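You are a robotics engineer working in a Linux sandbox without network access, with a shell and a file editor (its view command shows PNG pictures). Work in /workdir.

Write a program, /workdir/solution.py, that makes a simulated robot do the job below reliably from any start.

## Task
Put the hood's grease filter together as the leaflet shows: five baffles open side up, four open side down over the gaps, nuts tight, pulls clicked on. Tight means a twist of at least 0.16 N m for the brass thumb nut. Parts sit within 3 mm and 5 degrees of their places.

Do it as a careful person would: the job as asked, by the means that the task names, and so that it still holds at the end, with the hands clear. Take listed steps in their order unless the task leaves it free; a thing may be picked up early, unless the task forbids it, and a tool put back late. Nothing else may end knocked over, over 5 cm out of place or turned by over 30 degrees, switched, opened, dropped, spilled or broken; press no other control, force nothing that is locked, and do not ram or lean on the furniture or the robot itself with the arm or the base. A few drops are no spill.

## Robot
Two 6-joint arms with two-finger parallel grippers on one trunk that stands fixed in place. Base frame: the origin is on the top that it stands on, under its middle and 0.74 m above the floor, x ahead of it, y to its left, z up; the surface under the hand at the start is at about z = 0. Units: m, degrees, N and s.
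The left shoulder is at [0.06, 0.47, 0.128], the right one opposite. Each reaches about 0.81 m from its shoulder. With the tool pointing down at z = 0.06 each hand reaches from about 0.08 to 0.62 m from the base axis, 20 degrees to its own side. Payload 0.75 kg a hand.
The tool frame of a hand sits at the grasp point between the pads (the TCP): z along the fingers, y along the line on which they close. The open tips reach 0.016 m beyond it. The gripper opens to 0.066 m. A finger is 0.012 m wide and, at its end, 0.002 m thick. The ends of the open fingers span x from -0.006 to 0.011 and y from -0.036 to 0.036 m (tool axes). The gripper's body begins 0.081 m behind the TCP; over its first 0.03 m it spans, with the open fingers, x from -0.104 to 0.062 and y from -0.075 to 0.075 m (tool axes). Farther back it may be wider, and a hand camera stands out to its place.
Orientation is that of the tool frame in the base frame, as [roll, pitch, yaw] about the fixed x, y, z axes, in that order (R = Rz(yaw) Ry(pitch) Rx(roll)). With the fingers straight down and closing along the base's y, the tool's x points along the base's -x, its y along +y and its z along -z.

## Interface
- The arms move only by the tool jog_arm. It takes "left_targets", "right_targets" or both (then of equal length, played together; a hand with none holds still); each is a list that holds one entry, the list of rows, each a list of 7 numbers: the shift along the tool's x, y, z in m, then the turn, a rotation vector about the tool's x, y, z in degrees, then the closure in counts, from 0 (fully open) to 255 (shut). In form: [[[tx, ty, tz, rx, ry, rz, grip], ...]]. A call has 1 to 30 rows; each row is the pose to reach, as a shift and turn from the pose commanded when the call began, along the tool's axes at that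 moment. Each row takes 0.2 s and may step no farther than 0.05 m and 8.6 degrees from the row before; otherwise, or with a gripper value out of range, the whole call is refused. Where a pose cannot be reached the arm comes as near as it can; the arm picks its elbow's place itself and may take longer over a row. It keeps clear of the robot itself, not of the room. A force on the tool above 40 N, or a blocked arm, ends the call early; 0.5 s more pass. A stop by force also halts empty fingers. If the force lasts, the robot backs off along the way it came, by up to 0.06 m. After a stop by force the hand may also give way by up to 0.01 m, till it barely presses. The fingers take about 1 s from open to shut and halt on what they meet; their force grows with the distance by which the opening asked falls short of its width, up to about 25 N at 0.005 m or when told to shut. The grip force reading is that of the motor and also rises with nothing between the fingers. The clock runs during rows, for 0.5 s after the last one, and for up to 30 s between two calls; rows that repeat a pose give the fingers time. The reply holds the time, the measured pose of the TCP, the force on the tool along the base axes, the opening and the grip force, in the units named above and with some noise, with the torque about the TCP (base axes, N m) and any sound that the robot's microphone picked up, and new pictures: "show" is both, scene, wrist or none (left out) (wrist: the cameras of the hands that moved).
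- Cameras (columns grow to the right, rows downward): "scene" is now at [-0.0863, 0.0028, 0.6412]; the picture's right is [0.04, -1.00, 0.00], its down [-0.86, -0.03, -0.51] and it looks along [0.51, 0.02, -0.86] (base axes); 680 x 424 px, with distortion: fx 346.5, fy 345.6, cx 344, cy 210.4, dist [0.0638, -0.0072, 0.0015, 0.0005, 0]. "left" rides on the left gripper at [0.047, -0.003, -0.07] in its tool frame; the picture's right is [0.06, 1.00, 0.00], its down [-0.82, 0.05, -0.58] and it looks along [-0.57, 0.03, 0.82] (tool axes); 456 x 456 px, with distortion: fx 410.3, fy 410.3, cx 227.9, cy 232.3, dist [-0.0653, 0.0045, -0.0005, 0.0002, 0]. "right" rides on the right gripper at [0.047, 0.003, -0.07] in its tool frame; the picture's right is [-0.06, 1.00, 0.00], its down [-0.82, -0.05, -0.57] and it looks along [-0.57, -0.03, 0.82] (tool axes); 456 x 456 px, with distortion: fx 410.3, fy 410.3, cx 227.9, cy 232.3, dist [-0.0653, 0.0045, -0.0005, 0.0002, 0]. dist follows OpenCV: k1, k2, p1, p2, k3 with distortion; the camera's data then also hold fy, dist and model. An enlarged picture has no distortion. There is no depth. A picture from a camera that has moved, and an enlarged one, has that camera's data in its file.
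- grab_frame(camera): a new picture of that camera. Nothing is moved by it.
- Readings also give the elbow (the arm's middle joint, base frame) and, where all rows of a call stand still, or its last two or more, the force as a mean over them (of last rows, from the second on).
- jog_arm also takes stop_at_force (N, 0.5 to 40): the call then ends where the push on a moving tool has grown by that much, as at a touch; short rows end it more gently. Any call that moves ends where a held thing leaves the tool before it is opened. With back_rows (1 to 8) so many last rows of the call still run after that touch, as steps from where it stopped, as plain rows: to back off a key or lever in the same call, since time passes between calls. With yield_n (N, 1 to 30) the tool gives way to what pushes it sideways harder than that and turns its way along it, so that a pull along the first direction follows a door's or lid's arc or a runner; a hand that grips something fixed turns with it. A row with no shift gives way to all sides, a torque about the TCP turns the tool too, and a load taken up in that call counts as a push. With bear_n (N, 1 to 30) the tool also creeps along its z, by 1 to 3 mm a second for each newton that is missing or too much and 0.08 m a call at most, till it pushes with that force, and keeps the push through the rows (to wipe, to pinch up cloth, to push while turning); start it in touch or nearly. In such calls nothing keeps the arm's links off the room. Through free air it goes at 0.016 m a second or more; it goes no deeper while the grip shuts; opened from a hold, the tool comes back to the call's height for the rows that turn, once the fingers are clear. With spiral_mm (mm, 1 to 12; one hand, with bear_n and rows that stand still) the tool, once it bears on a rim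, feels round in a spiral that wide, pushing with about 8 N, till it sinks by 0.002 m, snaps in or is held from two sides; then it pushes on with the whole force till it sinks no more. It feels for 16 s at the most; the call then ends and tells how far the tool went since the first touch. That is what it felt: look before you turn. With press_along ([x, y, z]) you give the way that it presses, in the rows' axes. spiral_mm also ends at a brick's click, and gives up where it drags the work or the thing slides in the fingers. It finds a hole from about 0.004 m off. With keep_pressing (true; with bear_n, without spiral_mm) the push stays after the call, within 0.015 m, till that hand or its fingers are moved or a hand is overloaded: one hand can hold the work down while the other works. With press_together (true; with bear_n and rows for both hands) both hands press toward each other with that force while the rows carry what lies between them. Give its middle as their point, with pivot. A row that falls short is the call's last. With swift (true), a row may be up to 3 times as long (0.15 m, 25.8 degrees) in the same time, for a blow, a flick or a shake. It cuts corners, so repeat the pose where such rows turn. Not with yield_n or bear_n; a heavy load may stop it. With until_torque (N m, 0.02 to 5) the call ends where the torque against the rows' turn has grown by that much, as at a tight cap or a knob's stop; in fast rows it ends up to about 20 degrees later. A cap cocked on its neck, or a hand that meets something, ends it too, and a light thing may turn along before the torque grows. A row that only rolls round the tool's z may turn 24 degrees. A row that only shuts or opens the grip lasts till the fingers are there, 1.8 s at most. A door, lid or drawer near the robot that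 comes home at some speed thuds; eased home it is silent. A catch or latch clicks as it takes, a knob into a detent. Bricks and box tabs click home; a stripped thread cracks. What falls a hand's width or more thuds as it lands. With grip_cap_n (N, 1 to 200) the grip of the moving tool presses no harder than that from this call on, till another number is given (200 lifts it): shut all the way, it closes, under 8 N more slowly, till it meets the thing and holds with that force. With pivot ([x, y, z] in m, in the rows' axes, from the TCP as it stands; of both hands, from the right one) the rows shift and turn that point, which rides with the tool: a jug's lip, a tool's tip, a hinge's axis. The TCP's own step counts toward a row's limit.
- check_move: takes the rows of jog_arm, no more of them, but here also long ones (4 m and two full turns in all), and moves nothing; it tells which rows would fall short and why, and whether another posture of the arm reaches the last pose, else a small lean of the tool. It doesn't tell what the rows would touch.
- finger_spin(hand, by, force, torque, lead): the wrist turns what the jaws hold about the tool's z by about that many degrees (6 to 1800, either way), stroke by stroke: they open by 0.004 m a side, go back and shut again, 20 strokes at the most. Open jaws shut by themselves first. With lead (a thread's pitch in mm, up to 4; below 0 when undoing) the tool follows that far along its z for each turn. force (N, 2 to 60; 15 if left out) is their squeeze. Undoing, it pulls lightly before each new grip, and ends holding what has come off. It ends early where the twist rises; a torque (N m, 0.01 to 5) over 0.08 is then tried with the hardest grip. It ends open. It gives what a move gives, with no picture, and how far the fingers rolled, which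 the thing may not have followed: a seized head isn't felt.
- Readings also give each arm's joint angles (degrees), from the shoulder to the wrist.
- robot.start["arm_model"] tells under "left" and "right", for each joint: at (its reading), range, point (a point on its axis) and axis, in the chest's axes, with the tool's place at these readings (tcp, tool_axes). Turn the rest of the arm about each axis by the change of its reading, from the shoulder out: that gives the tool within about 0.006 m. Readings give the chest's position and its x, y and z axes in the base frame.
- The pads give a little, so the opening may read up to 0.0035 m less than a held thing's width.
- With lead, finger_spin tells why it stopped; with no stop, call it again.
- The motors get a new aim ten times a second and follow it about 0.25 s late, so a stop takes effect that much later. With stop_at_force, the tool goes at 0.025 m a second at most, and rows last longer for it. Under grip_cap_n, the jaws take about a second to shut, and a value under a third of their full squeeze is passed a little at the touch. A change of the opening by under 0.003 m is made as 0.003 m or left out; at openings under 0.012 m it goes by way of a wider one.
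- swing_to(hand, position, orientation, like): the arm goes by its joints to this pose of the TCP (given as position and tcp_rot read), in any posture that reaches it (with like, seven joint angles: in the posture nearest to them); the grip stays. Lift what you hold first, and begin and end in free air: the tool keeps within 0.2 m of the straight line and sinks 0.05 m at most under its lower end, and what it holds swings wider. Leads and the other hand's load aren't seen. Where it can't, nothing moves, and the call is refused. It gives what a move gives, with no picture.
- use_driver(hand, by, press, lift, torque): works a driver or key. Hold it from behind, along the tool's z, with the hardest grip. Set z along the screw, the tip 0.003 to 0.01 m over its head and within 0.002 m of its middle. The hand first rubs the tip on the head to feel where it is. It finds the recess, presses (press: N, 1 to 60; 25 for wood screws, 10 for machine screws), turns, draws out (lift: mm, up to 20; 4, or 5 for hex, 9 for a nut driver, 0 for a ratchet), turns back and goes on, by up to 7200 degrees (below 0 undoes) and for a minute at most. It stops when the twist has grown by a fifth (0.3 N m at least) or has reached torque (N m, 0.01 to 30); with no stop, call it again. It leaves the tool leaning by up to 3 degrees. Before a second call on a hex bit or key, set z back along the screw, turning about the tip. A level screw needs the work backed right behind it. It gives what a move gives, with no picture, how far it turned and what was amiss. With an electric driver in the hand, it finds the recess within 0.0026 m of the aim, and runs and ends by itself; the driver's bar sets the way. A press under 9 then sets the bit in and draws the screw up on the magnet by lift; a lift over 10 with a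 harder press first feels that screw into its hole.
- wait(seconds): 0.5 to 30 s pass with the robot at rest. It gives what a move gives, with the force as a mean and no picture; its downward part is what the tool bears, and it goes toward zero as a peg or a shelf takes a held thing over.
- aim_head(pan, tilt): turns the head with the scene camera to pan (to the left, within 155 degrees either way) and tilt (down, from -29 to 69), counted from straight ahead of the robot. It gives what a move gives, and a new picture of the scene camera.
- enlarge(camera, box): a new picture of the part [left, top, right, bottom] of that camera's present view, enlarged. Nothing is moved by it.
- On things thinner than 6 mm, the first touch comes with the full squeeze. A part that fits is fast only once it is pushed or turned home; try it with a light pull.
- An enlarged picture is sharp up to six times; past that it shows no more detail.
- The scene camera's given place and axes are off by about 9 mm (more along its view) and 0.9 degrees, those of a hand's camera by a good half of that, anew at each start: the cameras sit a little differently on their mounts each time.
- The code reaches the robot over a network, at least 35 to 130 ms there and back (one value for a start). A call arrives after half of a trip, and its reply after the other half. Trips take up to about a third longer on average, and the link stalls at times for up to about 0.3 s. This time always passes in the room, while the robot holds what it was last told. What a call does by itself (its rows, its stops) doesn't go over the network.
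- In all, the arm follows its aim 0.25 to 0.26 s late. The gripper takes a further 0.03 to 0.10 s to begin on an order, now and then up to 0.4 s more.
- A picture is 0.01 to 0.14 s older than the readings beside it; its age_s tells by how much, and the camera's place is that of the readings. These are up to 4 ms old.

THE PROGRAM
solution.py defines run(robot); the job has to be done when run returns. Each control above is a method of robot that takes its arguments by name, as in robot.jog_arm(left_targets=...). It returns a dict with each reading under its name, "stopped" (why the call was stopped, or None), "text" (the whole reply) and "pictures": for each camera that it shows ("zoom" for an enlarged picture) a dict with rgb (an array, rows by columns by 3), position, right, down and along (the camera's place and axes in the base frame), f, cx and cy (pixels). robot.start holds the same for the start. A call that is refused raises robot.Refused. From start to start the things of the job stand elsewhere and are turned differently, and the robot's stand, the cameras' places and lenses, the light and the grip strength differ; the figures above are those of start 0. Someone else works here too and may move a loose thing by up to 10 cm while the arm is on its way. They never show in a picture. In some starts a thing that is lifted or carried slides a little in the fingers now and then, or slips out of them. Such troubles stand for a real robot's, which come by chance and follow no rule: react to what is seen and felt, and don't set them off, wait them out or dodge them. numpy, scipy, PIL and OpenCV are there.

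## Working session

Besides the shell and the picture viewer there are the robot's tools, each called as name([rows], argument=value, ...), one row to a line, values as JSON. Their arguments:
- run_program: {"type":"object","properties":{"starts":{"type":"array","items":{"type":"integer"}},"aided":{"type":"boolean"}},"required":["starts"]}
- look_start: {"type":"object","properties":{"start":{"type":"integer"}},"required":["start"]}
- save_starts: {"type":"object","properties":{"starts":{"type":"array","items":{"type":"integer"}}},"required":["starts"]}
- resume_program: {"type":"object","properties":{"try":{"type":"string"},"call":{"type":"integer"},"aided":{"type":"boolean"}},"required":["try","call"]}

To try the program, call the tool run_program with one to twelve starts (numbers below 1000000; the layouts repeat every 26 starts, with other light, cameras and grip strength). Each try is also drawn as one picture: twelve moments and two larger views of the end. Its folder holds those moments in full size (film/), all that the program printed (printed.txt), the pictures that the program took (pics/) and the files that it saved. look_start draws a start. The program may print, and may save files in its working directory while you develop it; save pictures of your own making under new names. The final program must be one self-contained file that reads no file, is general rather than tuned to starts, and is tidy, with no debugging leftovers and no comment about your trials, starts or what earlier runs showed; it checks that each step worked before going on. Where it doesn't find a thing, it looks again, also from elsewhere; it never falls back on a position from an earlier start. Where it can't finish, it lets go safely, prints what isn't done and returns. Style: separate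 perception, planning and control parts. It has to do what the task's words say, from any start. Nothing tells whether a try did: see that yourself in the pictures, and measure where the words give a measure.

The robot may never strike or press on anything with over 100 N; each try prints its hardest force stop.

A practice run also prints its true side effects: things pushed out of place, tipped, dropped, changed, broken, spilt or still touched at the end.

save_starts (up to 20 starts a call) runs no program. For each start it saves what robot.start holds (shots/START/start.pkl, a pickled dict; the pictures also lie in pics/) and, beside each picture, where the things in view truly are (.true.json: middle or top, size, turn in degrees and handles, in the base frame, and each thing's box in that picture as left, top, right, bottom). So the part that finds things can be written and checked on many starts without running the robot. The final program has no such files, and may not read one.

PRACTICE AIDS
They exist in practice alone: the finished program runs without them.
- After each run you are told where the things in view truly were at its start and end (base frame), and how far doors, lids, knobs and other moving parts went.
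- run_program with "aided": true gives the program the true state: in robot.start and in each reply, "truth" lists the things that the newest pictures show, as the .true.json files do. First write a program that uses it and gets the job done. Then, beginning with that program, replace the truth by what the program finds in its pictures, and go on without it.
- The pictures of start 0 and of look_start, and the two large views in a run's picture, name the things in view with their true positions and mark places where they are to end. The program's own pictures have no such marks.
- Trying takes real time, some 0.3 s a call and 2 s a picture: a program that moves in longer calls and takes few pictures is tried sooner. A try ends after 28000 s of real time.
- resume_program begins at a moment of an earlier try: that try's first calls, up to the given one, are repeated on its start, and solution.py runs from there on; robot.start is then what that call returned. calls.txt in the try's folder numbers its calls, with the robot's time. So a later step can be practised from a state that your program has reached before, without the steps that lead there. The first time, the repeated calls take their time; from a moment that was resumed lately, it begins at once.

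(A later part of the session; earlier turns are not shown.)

run_program(starts=[110,112,113,114,116,119,120,121,122,126,127,129], aided=true)

```text
start 110: the program ran to its end; ended at 1329 s after 909 calls; force stops 0; side effects: none; picture: runs/035_start110/film.png
truly, at the start (base frame, m): filter frame middle [0.37, 0.07, 0.025], turned -90.0 degrees; filter baffle middle [0.33, 0.511, 0.016], turned 90.0 degrees; filter baffle middle [0.33, 0.453, 0.016], turned 90.0 degrees; filter baffle middle [0.33, 0.395, 0.016], turned -90.0 degrees; filter baffle middle [0.33, 0.337, 0.016], turned 90.0 degrees; filter baffle middle [0.33, 0.279, 0.016], turned -90.0 degrees; filter baffle middle [0.33, -0.129, 0.016], turned 90.0 degrees; filter baffle middle [0.33, -0.185, 0.016], turned -90.0 degrees; filter baffle middle [0.33, -0.241, 0.016], turned 90.0 degrees; filter baffle middle [0.33, -0.297, 0.016], turned 90.0 degrees; blue clamp bar middle [0.493, 0.395, 0.021], turned -90.0 degrees; blue clamp bar middle [0.493, -0.255, 0.021], turned -90.0 degrees; black pull middle [0.396, -0.349, 0.023], turned 90.0 degrees; black pull middle [0.064, -0.308, 0.014], turned 31.0 degrees; brass thumb nut middle [0.4, -0.487, 0.007], turned -45.0 degrees; brass thumb nut middle [0.579, -0.403, 0.007], turned 178.0 degrees
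truly, at the end (base frame, m): filter frame middle [0.328, 0.054, 0.025], turned -89.0 degrees; filter baffle middle [0.328, 0.078, 0.017], turned 91.0 degrees; filter baffle middle [0.327, 0.126, 0.017], turned 91.0 degrees; filter baffle middle [0.329, 0.054, 0.011], turned -89.0 degrees; filter baffle middle [0.329, 0.03, 0.017], turned 91.0 degrees; filter baffle middle [0.33, 0.006, 0.011], turned -89.0 degrees; filter baffle middle [0.326, 0.151, 0.011], turned -89.0 degrees; filter baffle middle [0.331, -0.042, 0.011], turned -89.0 degrees; filter baffle middle [0.33, -0.017, 0.017], turned 91.0 degrees; filter baffle middle [0.327, 0.102, 0.011], turned -89.0 degrees; blue clamp bar middle [0.449, 0.056, 0.031], turned -89.0 degrees; blue clamp bar middle [0.209, 0.053, 0.031], turned -89.0 degrees; black pull middle [0.326, 0.189, 0.042], turned -104.0 degrees; black pull middle [0.33, -0.081, 0.042], turned 82.0 degrees; brass thumb nut middle [0.45, -0.044, 0.04], turned -31.0 degrees; brass thumb nut middle [0.21, -0.047, 0.04], turned -141.0 degrees
Trying again: the thumb nut isn't where it was.
Trying again: the pull isn't where it was.
The grease filter is put together.

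start 112: the program ran to its end; ended at 1291 s after 874 calls; force stops 0; side effects: none; picture: runs/035_start112/film.png
truly, at the start (base frame, m): filter frame middle [0.379, 0.064, 0.025], turned -90.0 degrees; filter baffle middle [0.33, 0.511, 0.016], turned 90.0 degrees; filter baffle middle [0.33, 0.453, 0.016], turned 90.0 degrees; filter baffle middle [0.33, 0.395, 0.016], turned -90.0 degrees; filter baffle middle [0.33, 0.337, 0.016], turned 90.0 degrees; filter baffle middle [0.33, 0.279, 0.016], turned -90.0 degrees; filter baffle middle [0.33, -0.129, 0.016], turned 90.0 degrees; filter baffle middle [0.129, -0.193, 0.007], turned 159.0 degrees; filter baffle middle [0.33, -0.241, 0.016], turned 90.0 degrees; filter baffle middle [0.33, -0.297, 0.016], turned 90.0 degrees; blue clamp bar middle [0.493, 0.395, 0.021], turned -90.0 degrees; blue clamp bar middle [0.493, -0.255, 0.021], turned -90.0 degrees; black pull middle [0.396, -0.349, 0.023], turned 90.0 degrees; black pull middle [0.363, -0.463, 0.014], turned -69.0 degrees; brass thumb nut middle [0.258, -0.477, 0.007], turned -21.0 degrees; brass thumb nut middle [0.506, -0.464, 0.007], turned 153.0 degrees
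truly, at the end (base frame, m): filter frame middle [0.342, 0.042, 0.025], turned -92.0 degrees; filter baffle middle [0.343, 0.066, 0.017], turned 88.0 degrees; filter baffle middle [0.342, 0.018, 0.017], turned 88.0 degrees; filter baffle middle [0.343, 0.043, 0.011], turned -92.0 degrees; filter baffle middle [0.344, 0.114, 0.017], turned 88.0 degrees; filter baffle middle [0.345, 0.09, 0.011], turned -92.0 degrees; filter baffle middle [0.341, -0.005, 0.011], turned -92.0 degrees; filter baffle middle [0.34, -0.053, 0.011], turned -92.0 degrees; filter baffle middle [0.341, -0.029, 0.017], turned 88.0 degrees; filter baffle middle [0.345, 0.139, 0.011], turned 88.0 degrees; blue clamp bar middle [0.463, 0.038, 0.031], turned -92.0 degrees; blue clamp bar middle [0.222, 0.047, 0.031], turned -92.0 degrees; black pull middle [0.346, 0.177, 0.042], turned -76.0 degrees; black pull middle [0.338, -0.093, 0.042], turned -12.0 degrees; brass thumb nut middle [0.219, -0.054, 0.04], turned 30.0 degrees; brass thumb nut middle [0.459, -0.061, 0.04], turned 180.0 degrees
Trying again: the baffle isn't where it was.
The grease filter is put together.

start 113: the program ran to its end; ended at 1202 s after 830 calls; force stops 0; side effects: none; picture: runs/035_start113/film.png
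truly, at the start (base frame, m): filter frame middle [0.37, -0.13, 0.025], turned -90.0 degrees; filter baffle middle [0.33, 0.311, 0.016], turned 90.0 degrees; filter baffle middle [0.33, 0.253, 0.016], turned 90.0 degrees; filter baffle middle [0.388, 0.438, 0.007], turned -74.0 degrees; filter baffle middle [0.33, 0.137, 0.016], turned 90.0 degrees; filter baffle middle [0.33, 0.079, 0.016], turned -90.0 degrees; filter baffle middle [0.33, -0.329, 0.016], turned 90.0 degrees; filter baffle middle [0.33, -0.385, 0.016], turned -90.0 degrees; filter baffle middle [0.33, -0.441, 0.016], turned 90.0 degrees; filter baffle middle [0.33, -0.497, 0.016], turned 90.0 degrees; blue clamp bar middle [0.493, 0.195, 0.021], turned -90.0 degrees; blue clamp bar middle [0.493, -0.455, 0.021], turned -90.0 degrees; black pull middle [0.396, -0.549, 0.023], turned 90.0 degrees; black pull middle [0.583, -0.656, 0.014], turned 51.0 degrees; brass thumb nut middle [0.068, -0.316, 0.007], turned -50.0 degrees; brass thumb nut middle [0.393, -0.651, 0.007], turned -87.0 degrees
truly, at the end (base frame, m): filter frame middle [0.331, -0.151, 0.025], turned -90.0 degrees; filter baffle middle [0.331, -0.079, 0.017], turned 90.0 degrees; filter baffle middle [0.331, -0.15, 0.011], turned -90.0 degrees; filter baffle middle [0.331, -0.055, 0.011], turned 90.0 degrees; filter baffle middle [0.331, -0.198, 0.011], turned -90.0 degrees; filter baffle middle [0.331, -0.248, 0.011], turned 90.0 degrees; filter baffle middle [0.33, -0.223, 0.017], turned 90.0 degrees; filter baffle middle [0.331, -0.102, 0.011], turned -90.0 degrees; filter baffle middle [0.33, -0.175, 0.017], turned 90.0 degrees; filter baffle middle [0.331, -0.127, 0.017], turned 90.0 degrees; blue clamp bar middle [0.21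, -0.151, 0.031], turned -90.0 degrees; blue clamp bar middle [0.451, -0.151, 0.031], turned -90.0 degrees; black pull middle [0.331, -0.286, 0.042], turned 135.0 degrees; black pull middle [0.33, -0.016, 0.042], turned 127.0 degrees; brass thumb nut middle [0.21, -0.051, 0.04], turned -73.0 degrees; brass thumb nut middle [0.451, -0.251, 0.04], turned -48.0 degrees
Trying again: the baffle isn't where it was.
The grease filter is put together.

start 114: the program ran to its end; ended at 1462 s after 975 calls; force stops 0; side effects: none; picture: runs/035_start114/film.png
truly, at the start (base frame, m): filter frame middle [0.37, 0.07, 0.025], turned -90.0 degrees; filter baffle middle [0.33, 0.511, 0.016], turned 90.0 degrees; filter baffle middle [0.33, 0.453, 0.016], turned 90.0 degrees; filter baffle middle [0.33, 0.395, 0.016], turned -90.0 degrees; filter baffle middle [0.33, 0.337, 0.016], turned 90.0 degrees; filter baffle middle [0.33, 0.279, 0.016], turned -90.0 degrees; filter baffle middle [0.33, -0.129, 0.016], turned 90.0 degrees; filter baffle middle [0.16, -0.218, 0.007], turned 179.0 degrees; filter baffle middle [0.33, -0.241, 0.016], turned 90.0 degrees; filter baffle middle [0.33, -0.297, 0.016], turned 90.0 degrees; blue clamp bar middle [0.493, 0.395, 0.021], turned -90.0 degrees; blue clamp bar middle [0.493, -0.255, 0.021], turned -90.0 degrees; black pull middle [0.396, -0.349, 0.023], turned 90.0 degrees; black pull middle [0.195, -0.351, 0.012], turned 90.0 degrees; brass thumb nut middle [0.437, -0.512, 0.007], turned -163.0 degrees; brass thumb nut middle [0.297, -0.436, 0.007], turned -47.0 degrees
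truly, at the end (base frame, m): filter frame middle [0.33, 0.052, 0.025], turned -89.0 degrees; filter baffle middle [0.33, 0.075, 0.017], turned 91.0 degrees; filter baffle middle [0.333, -0.044, 0.011], turned 91.0 degrees; filter baffle middle [0.33, 0.1, 0.011], turned -89.0 degrees; filter baffle middle [0.33, 0.124, 0.017], turned 91.0 degrees; filter baffle middle [0.331, 0.051, 0.011], turned -89.0 degrees; filter baffle middle [0.332, 0.029, 0.017], turned 91.0 degrees; filter baffle middle [0.331, 0.004, 0.011], turned 91.0 degrees; filter baffle middle [0.333, -0.019, 0.017], turned 91.0 degrees; filter baffle middle [0.329, 0.148, 0.011], turned 91.0 degrees; blue clamp bar middle [0.451, 0.054, 0.031], turned -89.0 degrees; blue clamp bar middle [0.21, 0.05, 0.031], turned -89.0 degrees; black pull middle [0.333, -0.083, 0.042], turned 123.0 degrees; black pull middle [0.328, 0.187, 0.042], turned -43.0 degrees; brass thumb nut middle [0.452, -0.046, 0.04], turned -123.0 degrees; brass thumb nut middle [0.212, -0.05, 0.04], turned -60.0 degrees
Trying again: the baffle isn't where it was.
The grease filter is put together.

start 116: the program ran to its end; ended at 1057 s after 742 calls; force stops 0; side effects: none; picture: runs/035_start116/film.png
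truly, at the start (base frame, m): filter frame middle [0.37, 0.07, 0.025], turned -90.0 degrees; filter baffle middle [0.33, 0.511, 0.016], turned 90.0 degrees; filter baffle middle [0.33, 0.453, 0.016], turned 90.0 degrees; filter baffle middle [0.33, 0.395, 0.016], turned -90.0 degrees; filter baffle middle [0.33, 0.337, 0.016], turned 90.0 degrees; filter baffle middle [0.33, 0.279, 0.016], turned -90.0 degrees; filter baffle middle [0.33, -0.129, 0.016], turned 90.0 degrees; filter baffle middle [0.33, -0.185, 0.016], turned -90.0 degrees; filter baffle middle [0.33, -0.241, 0.016], turned 90.0 degrees; filter baffle middle [0.33, -0.297, 0.016], turned 90.0 degrees; blue clamp bar middle [0.493, 0.395, 0.021], turned -90.0 degrees; blue clamp bar middle [0.493, -0.255, 0.021], turned -90.0 degrees; black pull middle [0.396, -0.349, 0.023], turned 90.0 degrees; black pull middle [0.266, -0.469, 0.014], turned -161.0 degrees; brass thumb nut middle [0.306, -0.511, 0.007], turned -143.0 degrees; brass thumb nut middle [0.156, -0.368, 0.007], turned -98.0 degrees
truly, at the end (base frame, m): filter frame middle [0.331, 0.056, 0.025], turned -89.0 degrees; filter baffle middle [0.33, 0.128, 0.017], turned 91.0 degrees; filter baffle middle [0.332, -0.04, 0.011], turned -89.0 degrees; filter baffle middle [0.376, 0.25, 0.025], turned 166.0 degrees; filter baffle middle [0.33, 0.08, 0.017], turned 91.0 degrees; filter baffle middle [0.331, 0.104, 0.011], turned -89.0 degrees; filter baffle middle [0.331, -0.016, 0.017], turned 91.0 degrees; filter baffle middle [0.332, 0.008, 0.011], turned -89.0 degrees; filter baffle middle [0.329, 0.152, 0.011], turned -89.0 degrees; filter baffle middle [0.331, 0.056, 0.011], turned -89.0 degrees; blue clamp bar middle [0.493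, 0.395, 0.021], turned -90.0 degrees; blue clamp bar middle [0.493, -0.255, 0.021], turned -90.0 degrees; black pull middle [0.396, -0.349, 0.023], turned 90.0 degrees; black pull middle [0.266, -0.469, 0.014], turned -161.0 degrees; brass thumb nut middle [0.306, -0.511, 0.007], turned -143.0 degrees; brass thumb nut middle [0.156, -0.368, 0.007], turned -98.0 degrees
Trying again: the baffle isn't where it was.
Trying again: the left arm stopped: stopped in row 6 (left hand): the held thing left the tool; the commanded pose is now the measured one.
Trying again: the baffle isn't where it was.
Trying again: the left hand missed the baffle.
Trying again: the baffle isn't where it was.
Trying again: a part beside the baffle isn't where it was.
Trying again: the baffle isn't where it was.
Trying again: the baffle isn't where it was.
Trying again: the baffle isn't where it was.
Trying again: the right hand missed the baffle.
Trying again: no baffle can be taken and brought to its seat.
Trying again: the right hand missed the baffle.

start 119: the program ran to its end; ended at 1556 s after 1035 calls; force stops 0; side effects: none; picture: runs/035_start119/film.png
truly, at the start (base frame, m): filter frame middle [0.37, 0.07, 0.025], turned -90.0 degrees; filter baffle middle [0.33, 0.511, 0.016], turned 90.0 degrees; filter baffle middle [0.33, 0.453, 0.016], turned 90.0 degrees; filter baffle middle [0.33, 0.395, 0.016], turned -90.0 degrees; filter baffle middle [0.33, 0.337, 0.016], turned 90.0 degrees; filter baffle middle [0.33, 0.279, 0.016], turned -90.0 degrees; filter baffle middle [0.33, -0.129, 0.016], turned 90.0 degrees; filter baffle middle [0.33, -0.185, 0.016], turned -90.0 degrees; filter baffle middle [0.33, -0.241, 0.016], turned 90.0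 degrees; filter baffle middle [0.33, -0.297, 0.016], turned 90.0 degrees; blue clamp bar middle [0.493, 0.395, 0.021], turned -90.0 degrees; blue clamp bar middle [0.493, -0.255, 0.021], turned -90.0 degrees; black pull middle [0.396, -0.349, 0.023], turned 90.0 degrees; black pull middle [0.174, -0.419, 0.014], turned -137.0 degrees; brass thumb nut middle [0.324, -0.476, 0.007], turned -154.0 degrees; brass thumb nut middle [0.588, -0.377, 0.007], turned -35.0 degrees
truly, at the end (base frame, m): filter frame middle [0.332, 0.057, 0.025], turned -89.0 degrees; filter baffle middle [0.333, 0.033, 0.017], turned 91.0 degrees; filter baffle middle [0.331, 0.129, 0.017], turned 91.0 degrees; filter baffle middle [0.333, 0.009, 0.011], turned -89.0 degrees; filter baffle middle [0.33, 0.081, 0.017], turned 91.0 degrees; filter baffle middle [0.331, 0.057, 0.011], turned -89.0 degrees; filter baffle middle [0.332, 0.105, 0.011], turned -89.0 degrees; filter baffle middle [0.334, -0.038, 0.011], turned 91.0 degrees; filter baffle middle [0.334, -0.015, 0.017], turned 91.0 degrees; filter baffle middle [0.331, 0.153, 0.011], turned 91.0 degrees; blue clamp bar middle [0.452, 0.06, 0.031], turned -89.0 degrees; blue clamp bar middle [0.213, 0.056, 0.031], turned -89.0 degrees; black pull middle [0.334, -0.078, 0.042], turned 138.0 degrees; black pull middle [0.329, 0.192, 0.042], turned 135.0 degrees; brass thumb nut middle [0.213, -0.045, 0.04], turned 171.0 degrees; brass thumb nut middle [0.453, -0.041, 0.04], turned 61.0 degrees
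Trying again: the right arm stopped: stopped in row 7 (right hand): the held thing left the tool; the commanded pose is now the measured one.
Trying again: the right arm stopped: stopped in row 6 (right hand): the held thing left the tool; the commanded pose is now the measured one.
Trying again: the thumb nut isn't tight on its bar.
The grease filter is put together.

start 120: the program ran to its end; ended at 1306 s after 866 calls; force stops 0; side effects: none; picture: runs/035_start120/film.png
truly, at the start (base frame, m): filter frame middle [0.37, 0.07, 0.025], turned -90.0 degrees; filter baffle middle [0.33, 0.511, 0.016], turned 90.0 degrees; filter baffle middle [0.33, 0.453, 0.016], turned 90.0 degrees; filter baffle middle [0.33, 0.395, 0.016], turned -90.0 degrees; filter baffle middle [0.33, 0.337, 0.016], turned 90.0 degrees; filter baffle middle [0.33, 0.279, 0.016], turned -90.0 degrees; filter baffle middle [0.33, -0.129, 0.016], turned 90.0 degrees; filter baffle middle [0.33, -0.185, 0.016], turned -90.0 degrees; filter baffle middle [0.33, -0.241, 0.016], turned 90.0 degrees; filter baffle middle [0.33, -0.297, 0.016], turned 90.0 degrees; blue clamp bar middle [0.493, 0.395, 0.021], turned -90.0 degrees; blue clamp bar middle [0.493, -0.255, 0.021], turned -90.0 degrees; black pull middle [0.396, -0.349, 0.023], turned 90.0 degrees; black pull middle [0.218, -0.435, 0.014], turned -166.0 degrees; brass thumb nut middle [0.429, -0.462, 0.007], turned 131.0 degrees; brass thumb nut middle [0.317, -0.36, 0.016], turned -175.0 degrees
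truly, at the end (base frame, m): filter frame middle [0.335, 0.048, 0.025], turned -91.0 degrees; filter baffle middle [0.335, 0.12, 0.017], turned 89.0 degrees; filter baffle middle [0.334, 0.023, 0.017], turned 89.0 degrees; filter baffle middle [0.335, 0.096, 0.011], turned -91.0 degrees; filter baffle middle [0.335, 0.071, 0.017], turned 89.0 degrees; filter baffle middle [0.335, 0.048, 0.011], turned -91.0 degrees; filter baffle middle [0.337, 0.143, 0.011], turned -91.0 degrees; filter baffle middle [0.334, -0.048, 0.011], turned -91.0 degrees; filter baffle middle [0.334, -0.025, 0.017], turned 89.0 degrees; filter baffle middle [0.334, 0.0, 0.011], turned -91.0 degrees; blue clamp bar middle [0.456, 0.046, 0.031], turned -91.0 degrees; blue clamp bar middle [0.215, 0.048, 0.031], turned -91.0 degrees; black pull middle [0.333, -0.087, 0.042], turned 135.0 degrees; black pull middle [0.336, 0.183, 0.042], turned 71.0 degrees; brass thumb nut middle [0.453, -0.054, 0.04], turned -162.0 degrees; brass thumb nut middle [0.456, 0.146, 0.04], turned 89.0 degrees
The grease filter is put together.

start 121: the program ran to its end; ended at 1344 s after 939 calls; force stops 0; side effects: none; picture: runs/035_start121/film.png
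truly, at the start (base frame, m): filter frame middle [0.37, 0.07, 0.025], turned -90.0 degrees; filter baffle middle [0.33, 0.511, 0.016], turned 90.0 degrees; filter baffle middle [0.33, 0.453, 0.016], turned 90.0 degrees; filter baffle middle [0.33, 0.395, 0.016], turned -90.0 degrees; filter baffle middle [0.33, 0.337, 0.016], turned 90.0 degrees; filter baffle middle [0.33, 0.279, 0.016], turned -90.0 degrees; filter baffle middle [0.33, -0.129, 0.016], turned 90.0 degrees; filter baffle middle [0.33, -0.185, 0.016], turned -90.0 degrees; filter baffle middle [0.33, -0.241, 0.016], turned 90.0 degrees; filter baffle middle [0.33, -0.297, 0.016], turned 90.0 degrees; blue clamp bar middle [0.493, 0.395, 0.021], turned -90.0 degrees; blue clamp bar middle [0.493, -0.255, 0.021], turned -90.0 degrees; black pull middle [0.396, -0.349, 0.023], turned 90.0 degrees; black pull middle [0.303, -0.373, 0.023], turned -90.0 degrees; brass thumb nut middle [0.101, -0.074, 0.007], turned -67.0 degrees; brass thumb nut middle [0.046, -0.284, 0.007], turned 121.0 degrees
truly, at the end (base frame, m): filter frame middle [0.329, 0.057, 0.025], turned -90.0 degrees; filter baffle middle [0.33, 0.032, 0.017], turned 90.0 degrees; filter baffle middle [0.33, 0.08, 0.017], turned 90.0 degrees; filter baffle middle [0.329, 0.057, 0.011], turned -90.0 degrees; filter baffle middle [0.329, 0.128, 0.017], turned 90.0 degrees; filter baffle middle [0.329, 0.105, 0.011], turned -90.0 degrees; filter baffle middle [0.328, 0.153, 0.011], turned -90.0 degrees; filter baffle middle [0.329, 0.009, 0.011], turned -90.0 degrees; filter baffle middle [0.33, -0.015, 0.017], turned 90.0 degrees; filter baffle middle [0.329, -0.04, 0.011], turned 90.0 degrees; blue clamp bar middle [0.45, 0.056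, 0.031], turned -90.0 degrees; blue clamp bar middle [0.208, 0.056, 0.031], turned -90.0 degrees; black pull middle [0.329, -0.078, 0.042], turned 137.0 degrees; black pull middle [0.328, 0.192, 0.042], turned 89.0 degrees; brass thumb nut middle [0.448, 0.157, 0.04], turned 146.0 degrees; brass thumb nut middle [0.208, 0.156, 0.04], turned 0.0 degrees
Trying again: the baffle isn't where it was.
Trying again: the right arm stopped: stopped in row 6 (right hand): the held thing left the tool; the commanded pose is now the measured one.
Trying again: the right arm stopped: stopped in row 6 (right hand): the held thing left the tool; the commanded pose is now the measured one.
The grease filter is put together.

start 122: the program ran to its end; ended at 1578 s after 1059 calls; force stops 0; side effects: none; picture: runs/035_start122/film.png
truly, at the start (base frame, m): filter frame middle [0.377, 0.076, 0.025], turned -87.0 degrees; filter baffle middle [0.33, 0.511, 0.016], turned 90.0 degrees; filter baffle middle [0.33, 0.453, 0.016], turned 90.0 degrees; filter baffle middle [0.33, 0.395, 0.016], turned -90.0 degrees; filter baffle middle [0.33, 0.337, 0.016], turned 90.0 degrees; filter baffle middle [0.33, 0.279, 0.016], turned -90.0 degrees; filter baffle middle [0.33, -0.129, 0.016], turned 90.0 degrees; filter baffle middle [0.33, -0.185, 0.016], turned -90.0 degrees; filter baffle middle [0.33, -0.241, 0.016], turned 90.0 degrees; filter baffle middle [0.33, -0.297, 0.016], turned 90.0 degrees; blue clamp bar middle [0.493, 0.395, 0.021], turned -90.0 degrees; blue clamp bar middle [0.493, -0.255, 0.021], turned -90.0 degrees; black pull middle [0.396, -0.349, 0.023], turned 90.0 degrees; black pull middle [0.318, -0.467, 0.014], turned -104.0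 degrees; brass thumb nut middle [0.438, -0.452, 0.007], turned -147.0 degrees; brass thumb nut middle [0.331, -0.343, 0.016], turned -90.0 degrees
truly, at the end (base frame, m): filter frame middle [0.339, 0.06, 0.025], turned -85.0 degrees; filter baffle middle [0.341, 0.036, 0.017], turned 94.0 degrees; filter baffle middle [0.346, -0.036, 0.011], turned -85.0 degrees; filter baffle middle [0.336, 0.108, 0.011], turned -86.0 degrees; filter baffle middle [0.338, 0.083, 0.017], turned 95.0 degrees; filter baffle middle [0.339, 0.061, 0.011], turned -85.0 degrees; filter baffle middle [0.333, 0.155, 0.011], turned -85.0 degrees; filter baffle middle [0.335, 0.131, 0.017], turned 95.0 degrees; filter baffle middle [0.346, -0.011, 0.017], turned 95.0 degrees; filter baffle middle [0.342, 0.013, 0.011], turned -85.0 degrees; blue clamp bar middle [0.46, 0.069, 0.031], turned -85.0 degrees; blue clamp bar middle [0.219, 0.051, 0.031], turned -85.0 degrees; black pull middle [0.35, -0.075, 0.042], turned 126.0 degrees; black pull middle [0.328, 0.195, 0.042], turned 92.0 degrees; brass thumb nut middle [0.228, -0.049, 0.04], turned -114.0 degrees; brass thumb nut middle [0.451, 0.169, 0.04], turned -175.0 degrees
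Trying again: the lower baffle doesn't go into its seat.
Trying again: the baffle isn't where it was.
The grease filter is put together.

start 126: the program ran to its end; ended at 1480 s after 1006 calls; force stops 0; side effects: none; picture: runs/035_start126/film.png
truly, at the start (base frame, m): filter frame middle [0.375, -0.125, 0.025], turned -89.0 degrees; filter baffle middle [0.33, 0.311, 0.016], turned 90.0 degrees; filter baffle middle [0.33, 0.253, 0.016], turned 90.0 degrees; filter baffle middle [0.607, 0.24, 0.007], turned 21.0 degrees; filter baffle middle [0.33, 0.137, 0.016], turned 90.0 degrees; filter baffle middle [0.33, 0.079, 0.016], turned -90.0 degrees; filter baffle middle [0.33, -0.329, 0.016], turned 90.0 degrees; filter baffle middle [0.33, -0.385, 0.016], turned -90.0 degrees; filter baffle middle [0.33, -0.441, 0.016], turned 90.0 degrees; filter baffle middle [0.33, -0.497, 0.016], turned 90.0 degrees; blue clamp bar middle [0.493, 0.195, 0.021], turned -90.0 degrees; blue clamp bar middle [0.493, -0.455, 0.021], turned -90.0 degrees; black pull middle [0.396, -0.549, 0.023], turned 90.0 degrees; black pull middle [0.445, -0.665, 0.014], turned 173.0 degrees; brass thumb nut middle [0.274, -0.583, 0.016], turned -170.0 degrees; brass thumb nut middle [0.15, -0.613, 0.007], turned 31.0 degrees
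truly, at the end (base frame, m): filter frame middle [0.339, -0.144, 0.025], turned -89.0 degrees; filter baffle middle [0.338, -0.072, 0.017], turned 91.0 degrees; filter baffle middle [0.339, -0.095, 0.011], turned -89.0 degrees; filter baffle middle [0.337, -0.048, 0.011], turned 91.0 degrees; filter baffle middle [0.339, -0.143, 0.011], turned -89.0 degrees; filter baffle middle [0.34, -0.192, 0.011], turned 91.0 degrees; filter baffle middle [0.34, -0.119, 0.017], turned 91.0 degrees; filter baffle middle [0.341, -0.239, 0.011], turned -89.0 degrees; filter baffle middle [0.341, -0.215, 0.017], turned 91.0 degrees; filter baffle middle [0.339, -0.167, 0.017], turned 91.0 degrees; blue clamp bar middle [0.22, -0.145, 0.031], turned -89.0 degrees; blue clamp bar middle [0.46, -0.141, 0.031], turned -89.0 degrees; black pull middle [0.342, -0.279, 0.042], turned 136.0 degrees; black pull middle [0.336, -0.009, 0.042], turned -95.0 degrees; brass thumb nut middle [0.217, -0.046, 0.04], turned -87.0 degrees; brass thumb nut middle [0.221, -0.246, 0.04], turned 128.0 degrees
Trying again: the baffle isn't where it was.
Trying again: the baffle isn't where it was.
Trying again: the baffle isn't where it was.
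Trying again: the baffle isn't where it was.
The grease filter is put together.

start 127: the program ran to its end; ended at 1398 s after 960 calls; force stops 0; side effects: none; picture: runs/035_start127/film.png
truly, at the start (base frame, m): filter frame middle [0.325, 0.007, 0.025], turned -89.0 degrees; filter baffle middle [0.28, 0.461, 0.016], turned 90.0 degrees; filter baffle middle [0.28, 0.403, 0.016], turned 90.0 degrees; filter baffle middle [0.28, 0.345, 0.016], turned -90.0 degrees; filter baffle middle [0.28, 0.287, 0.016], turned 90.0 degrees; filter baffle middle [0.28, 0.229, 0.016], turned -90.0 degrees; filter baffle middle [0.28, -0.179, 0.016], turned 90.0 degrees; filter baffle middle [0.28, -0.235, 0.016], turned -90.0 degrees; filter baffle middle [0.28, -0.291, 0.016], turned 90.0 degrees; filter baffle middle [0.28, -0.347, 0.016], turned 90.0 degrees; blue clamp bar middle [0.443, 0.345, 0.021], turned -90.0 degrees; blue clamp bar middle [0.443, -0.305, 0.021], turned -90.0 degrees; black pull middle [0.346, -0.399, 0.023], turned 90.0 degrees; black pull middle [0.516, -0.357, 0.014], turned -55.0 degrees; brass thumb nut middle [0.357, -0.551, 0.007], turned -165.0 degrees; brass thumb nut middle [0.468, -0.559, 0.007], turned -97.0 degrees
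truly, at the end (base frame, m): filter frame middle [0.321, 0.006, 0.025], turned -90.0 degrees; filter baffle middle [0.323, -0.09, 0.011], turned -90.0 degrees; filter baffle middle [0.322, 0.03, 0.017], turned 90.0 degrees; filter baffle middle [0.321, 0.006, 0.011], turned -90.0 degrees; filter baffle middle [0.322, 0.078, 0.017], turned 90.0 degrees; filter baffle middle [0.322, 0.054, 0.011], turned -90.0 degrees; filter baffle middle [0.322, -0.066, 0.017], turned 90.0 degrees; filter baffle middle [0.321, -0.043, 0.011], turned -90.0 degrees; filter baffle middle [0.321, -0.018, 0.017], turned 90.0 degrees; filter baffle middle [0.321, 0.101, 0.011], turned -90.0 degrees; blue clamp bar middle [0.441, 0.007, 0.031], turned -89.0 degrees; blue clamp bar middle [0.201, 0.006, 0.031], turned -89.0 degrees; black pull middle [0.321, 0.141, 0.042], turned -133.0 degrees; black pull middle [0.322, -0.129, 0.042], turned -29.0 degrees; brass thumb nut middle [0.202, -0.095, 0.04], turned -117.0 degrees; brass thumb nut middle [0.442, -0.093, 0.04], turned -57.0 degrees
Trying again: the right fingers have met something above the thumb nut.
Trying again: the right fingers have met something above the thumb nut.
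The grease filter is put together.

start 129: the program ran to its end; ended at 1225 s after 874 calls; force stops 0; side effects: filter frame is still touched; picture: runs/035_start129/film.png
truly, at the start (base frame, m): filter frame middle [0.386, 0.059, 0.025], turned -90.0 degrees; filter baffle middle [0.33, 0.511, 0.016], turned 90.0 degrees; filter baffle middle [0.33, 0.453, 0.016], turned 90.0 degrees; filter baffle middle [0.33, 0.395, 0.016], turned -90.0 degrees; filter baffle middle [0.33, 0.337, 0.016], turned 90.0 degrees; filter baffle middle [0.33, 0.279, 0.016], turned -90.0 degrees; filter baffle middle [0.33, -0.129, 0.016], turned 90.0 degrees; filter baffle middle [0.33, -0.185, 0.016], turned -90.0 degrees; filter baffle middle [0.33, -0.241, 0.016], turned 90.0 degrees; filter baffle middle [0.33, -0.297, 0.016], turned 90.0 degrees; blue clamp bar middle [0.493, 0.395, 0.021], turned -90.0 degrees; blue clamp bar middle [0.493, -0.255, 0.021], turned -90.0 degrees; black pull middle [0.396, -0.349, 0.023], turned 90.0 degrees; black pull middle [0.598, -0.261, 0.014], turned -133.0 degrees; brass thumb nut middle [0.354, -0.465, 0.007], turned -34.0 degrees; brass thumb nut middle [0.101, -0.108, 0.007], turned 72.0 degrees
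truly, at the end (base frame, m): filter frame middle [0.349, 0.044, 0.025], turned -90.0 degrees; filter baffle middle [0.349, 0.116, 0.017], turned 90.0 degrees; filter baffle middle [0.349, -0.051, 0.011], turned -90.0 degrees; filter baffle middle [0.35, 0.044, 0.011], turned -90.0 degrees; filter baffle middle [0.349, 0.068, 0.017], turned 90.0 degrees; filter baffle middle [0.35, 0.092, 0.011], turned -90.0 degrees; filter baffle middle [0.35, 0.14, 0.011], turned 90.0 degrees; filter baffle middle [0.349, -0.003, 0.011], turned -90.0 degrees; filter baffle middle [0.348, 0.021, 0.017], turned -90.0 degrees; filter baffle middle [0.349, -0.027, 0.017], turned 90.0 degrees; blue clamp bar middle [0.469, 0.043, 0.031], turned -90.0 degrees; blue clamp bar middle [0.229, 0.046, 0.031], turned -90.0 degrees; black pull middle [0.363, -0.071, 0.032], turned -170.0 degrees; brass thumb nut middle [0.228, -0.055, 0.04], turned 15.0 degrees; brass thumb nut middle [0.469, 0.143, 0.04], turned 176.0 degrees; brass thumb nut middle [0.229, 0.145, 0.04], turned 132.0 degrees
Trying again: the pull doesn't go into its seat.
Trying again: jog_arm was refused: row 1 steps farther than a row can; nothing moved.
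While getting clear, jog_arm was refused: row 1 steps farther than a row can; nothing moved.
Trying again: jog_arm was refused: row 1 steps farther than a row can; nothing moved.
While getting clear, jog_arm was refused: row 1 steps farther than a row can; nothing moved.
Trying again: jog_arm was refused: row 1 steps farther than a row can; nothing moved.
While getting clear, jog_arm was refused: row 1 steps farther than a row can; nothing moved.
Trying again: jog_arm was refused: row 1 steps farther than a row can; nothing moved.
While getting clear, jog_arm was refused: row 1 steps farther than a row can; nothing moved.
Trying again: jog_arm was refused: row 1 steps farther than a row can; nothing moved.
While getting clear, jog_arm was refused: row 1 steps farther than a row can; nothing moved.
Trying again: jog_arm was refused: row 1 steps farther than a row can; nothing moved.
While getting clear, jog_arm was refused: row 1 steps farther than a row can; nothing moved.
Trying again: jog_arm was refused: row 1 steps farther than a row can; nothing moved.
While getting clear, jog_arm was refused: row 1 steps farther than a row can; nothing moved.
Trying again: jog_arm was refused: row 1 steps farther than a row can; nothing moved.
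While getting clear, jog_arm was refused: row 1 steps farther than a row can; nothing moved.
Trying again: jog_arm was refused: row 1 steps farther than a row can; nothing moved.
While getting clear, jog_arm was refused: row 1 steps farther than a row can; nothing moved.
Trying again: jog_arm was refused: row 1 steps farther than a row can; nothing moved.
While getting clear, jog_arm was refused: row 1 steps farther than a row can; nothing moved.
Not done: pull, pull.
```

```bash
cd /workdir; ls; ls runs | tail -15; wc -l src/*.py; cat /tmp/show.sh
```

```text
a.png
dev
pics
runs
shots
solution.py
src
src_025
src_034
src_035
start0
034_start88
034_start98
034_start99
035_start110
035_start112
035_start113
035_start114
035_start116
035_start119
035_start120
035_start121
035_start122
035_start126
035_start127
035_start129
   220 src/a_geometry.py
   221 src/b_models.py
   215 src/c_fit.py
   185 src/d_belief.py
   222 src/e_eyes.py
   241 src/f_finder.py
   329 src/g_planner.py
   149 src/h_arm.py
   441 src/i_skills.py
   203 src/j_job.py
  2426 total
awk -F'[][ ]' -v a=$2 -v b=$3 '$2>=a && $2<=b' /workdir/runs/$1/log.txt | grep -v " dq \| frame [01]\.\|CK real" | cut -c1-${4:-200} | sed 's/  */ /g; s/frame err \[[^]]*\] foot.top err \[[^]]*\] //'
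```

```bash
cd /workdir; cat src/h_arm.py
```

```text
# ======================================================================================
# Control: one arm
# ======================================================================================

class Link:
    """Passes calls to the robot and their readings to the hands, and counts the snaps that are heard."""

    def __init__(self, robot, hands):
        self.robot, self.hands, self.reply = robot, hands, robot.start
        self.snaps = 0

    def call(self, name, **arguments):
        try:
            reply = getattr(self.robot, name)(**arguments)
        except self.robot.Refused as refusal:
            raise Setback(f"{name} was refused: {refusal}") from refusal
        self.snaps += any(line.startswith("heard") and ("snap" in line or "click" in line)
                          for line in reply["text"].splitlines())
        if "left_position" in reply:
            self.reply = reply
            for hand in self.hands.values():
                hand.read(reply)
        return reply


class Arm:
    """Moves one arm. Its joints are soft and rub, so each command allows for the sag and friction expected.

    `goal` holds the joint angles at which it is meant to be, and `aim` the pose last commanded for them.
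    """

    ROW_SHIFT, ROW_TURN, ROW_ROLL = 0.042, 7.4 * DEG, 23 * DEG
    OUT_OF_REACH = "out of reach"

    def __init__(self, link, hand):
        self.link, self.hand, self.side = link, hand, hand.side
        self.closure, self.load = 0, 0.0
        self.bias = np.zeros(6)
        self.lose_track()

    def softness(self, joints):
        """How far each joint rests beyond its command, and by how much friction can hold it to either side."""
        torques = self.hand.linkage.weight_torques(joints, self.load)
        sag = np.radians([0, 0.133, 0.16, 0.6, 0.6, 0] * torques) + self.bias
        return sag, np.radians([0.13, 0.15 + 0.07 * abs(torques[1]), 0.4, 0.17, 0.25, 0.15])

    def lose_track(self):
        """Guesses the commanded pose from the readings, after a call that went its own way."""
        self.goal = self.hand.joints
        self.aim = self.hand.linkage.tool(self.goal - self.softness(self.goal)[0])
        self.tracked = False

    def regain_track(self):
        """Sets the commanded pose outright. The tool has to be in free air."""
        angles = Rotation.from_matrix(self.aim[:3, :3]).as_euler("xyz", degrees=True)
        reply = self.link.call("swing_to", hand=self.side, position=self.aim[:3, 3].tolist(),
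                               orientation=angles.tolist(), like=self.link.reply[self.side + "_joint angles"])
        if reply["stopped"]:
            self.lose_track()
            raise Setback(f"the {self.side} arm stopped: {reply['stopped']}")
        self.tracked = True

    def _jog(self, steps, **options):
        rows = [[*map(float, step[:3]), *(float(angle) / DEG for angle in step[3:]), self.closure] for step in steps]
        reply = self.link.call("jog_arm", **{self.side + "_targets": [rows]}, **options)
        return reply["stopped"] or (self.OUT_OF_REACH if self.OUT_OF_REACH in reply["text"] else None)

    def _play(self, commands):
        """Sends joint commands as rows."""
        for first in range(0, len(commands), 22):
            poses = [self.hand.linkage.tool(joints) for joints in commands[first:first + 22]]
            stopped = self._jog([offset(inv(self.aim) @ p) for p in poses])
            if stopped:
                self.lose_track()
                trouble = Shortfall if stopped == self.OUT_OF_REACH else Setback
                raise trouble(f"the {self.side} arm stopped: {stopped}")
            self.aim = poses[-1]

    def follow(self, path, pace=1.0):
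        """Runs along a list of joint angles, with a gentle start and stop."""
        path = np.vstack([self.goal, *path])
        steps = [gap(a, b) for a, b in itertools.pairwise(map(self.hand.linkage.tool, path))]
        rows = np.cumsum([0] + [1e-6 + max(norm(s[:3]) / self.ROW_SHIFT, norm(s[3:]) / self.ROW_TURN) for s in steps])
        count = math.ceil(rows[-1] / pace) + 2
        speeds = np.minimum(np.minimum(np.arange(count) + 1, count - np.arange(count)), 3)
        marks = np.cumsum(np.r_[0, speeds]) / speeds.sum() * rows[-1]
        points = np.column_stack([np.interp(marks, rows, angles) for angles in path.T])
        commands = []
        for before, joints in itertools.pairwise(points):
            sag, friction = self.softness(joints)
            commands.append(joints - sag + friction * np.tanh((joints - before) / (0.03 * DEG)))
        self.goal = path[-1]
        self._play(commands)

    def intended(self):
        """The true pose at which the tool is meant to be."""
        return self.hand.links(self.goal)[2]

    def slide(self, *targets, pace=0.5):
        """Moves the tool along straight lines through true poses."""
        path = []
        for start, end in itertools.pairwise([self.intended(), *targets]):
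            step = gap(start, end)
            count = math.ceil(max(norm(step[:3]) / (10 * MM), norm(step[3:]) / (3 * DEG), 0.1))
            path += [self.hand.joints_for(self.hand.leaned(moved(start, step * (k + 1) / count))) for k in range(count)]
        self.follow(path, pace)

    def learn_sag(self):
        """Takes in by how much the joints missed their goal. The tool has to be in free air."""
        self.bias += 0.6 * np.clip(self.hand.joints - self.goal, -0.8 * DEG, 0.8 * DEG)
        self.goal = self.hand.joints

    def settle(self, target):
        """Slides to a pose in free air, and corrects until the readings agree with it."""
        for _ in range(4):
            self.slide(target, pace=0.25)
            miss = gap(target, self.hand.pose())
            self.learn_sag()
            if abs(miss[2]) < 2 * MM and norm(miss[:2]) < 2.5 * MM:
                break

    def roll(self, angle, pace=1.0, **options):
        """Rolls the tool about its own axis. Returns whether it was stopped on the way."""
        count, before = min(math.ceil(abs(angle) / self.ROW_ROLL / pace), 30), self.hand.joints
        stopped = self._jog([np.r_[0, 0, 0, 0, 0, share] for share in np.linspace(0, angle, count + 1)[1:]], **options)
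        if stopped:
            self.aim, self.tracked = self.hand.linkage.tool(np.r_[before[:5], self.hand.joints[5]]), False
            self.goal = np.r_[self.goal[:5], self.hand.joints[5]]
        else:
            self.aim = self.aim @ turn(Z, angle)
            self.goal = self.goal + [0, 0, 0, 0, 0, angle]
        return bool(stopped)

    def twist(self):
        """The torque that resists a forward roll, in N m, with the wrist's own friction."""
        return -float(self.hand.reading[:3, 2] @ self.link.reply[self.side + "_ft_torque"])

    def push(self):
        """The force with which the tool bears down, in N, with the joints' friction."""
        return self.link.reply[self.side + "_force"][2]

    def ask_opening(self, width):
        """Sets the opening that the next rows ask for."""
        self.closure = int(np.clip(round(255 * (1 - width / FULL_OPENING)), 0, 255))

    def open_to(self, width):
        self.ask_opening(width)
        if self._jog([np.zeros(6)]):
            self.lose_track()
```

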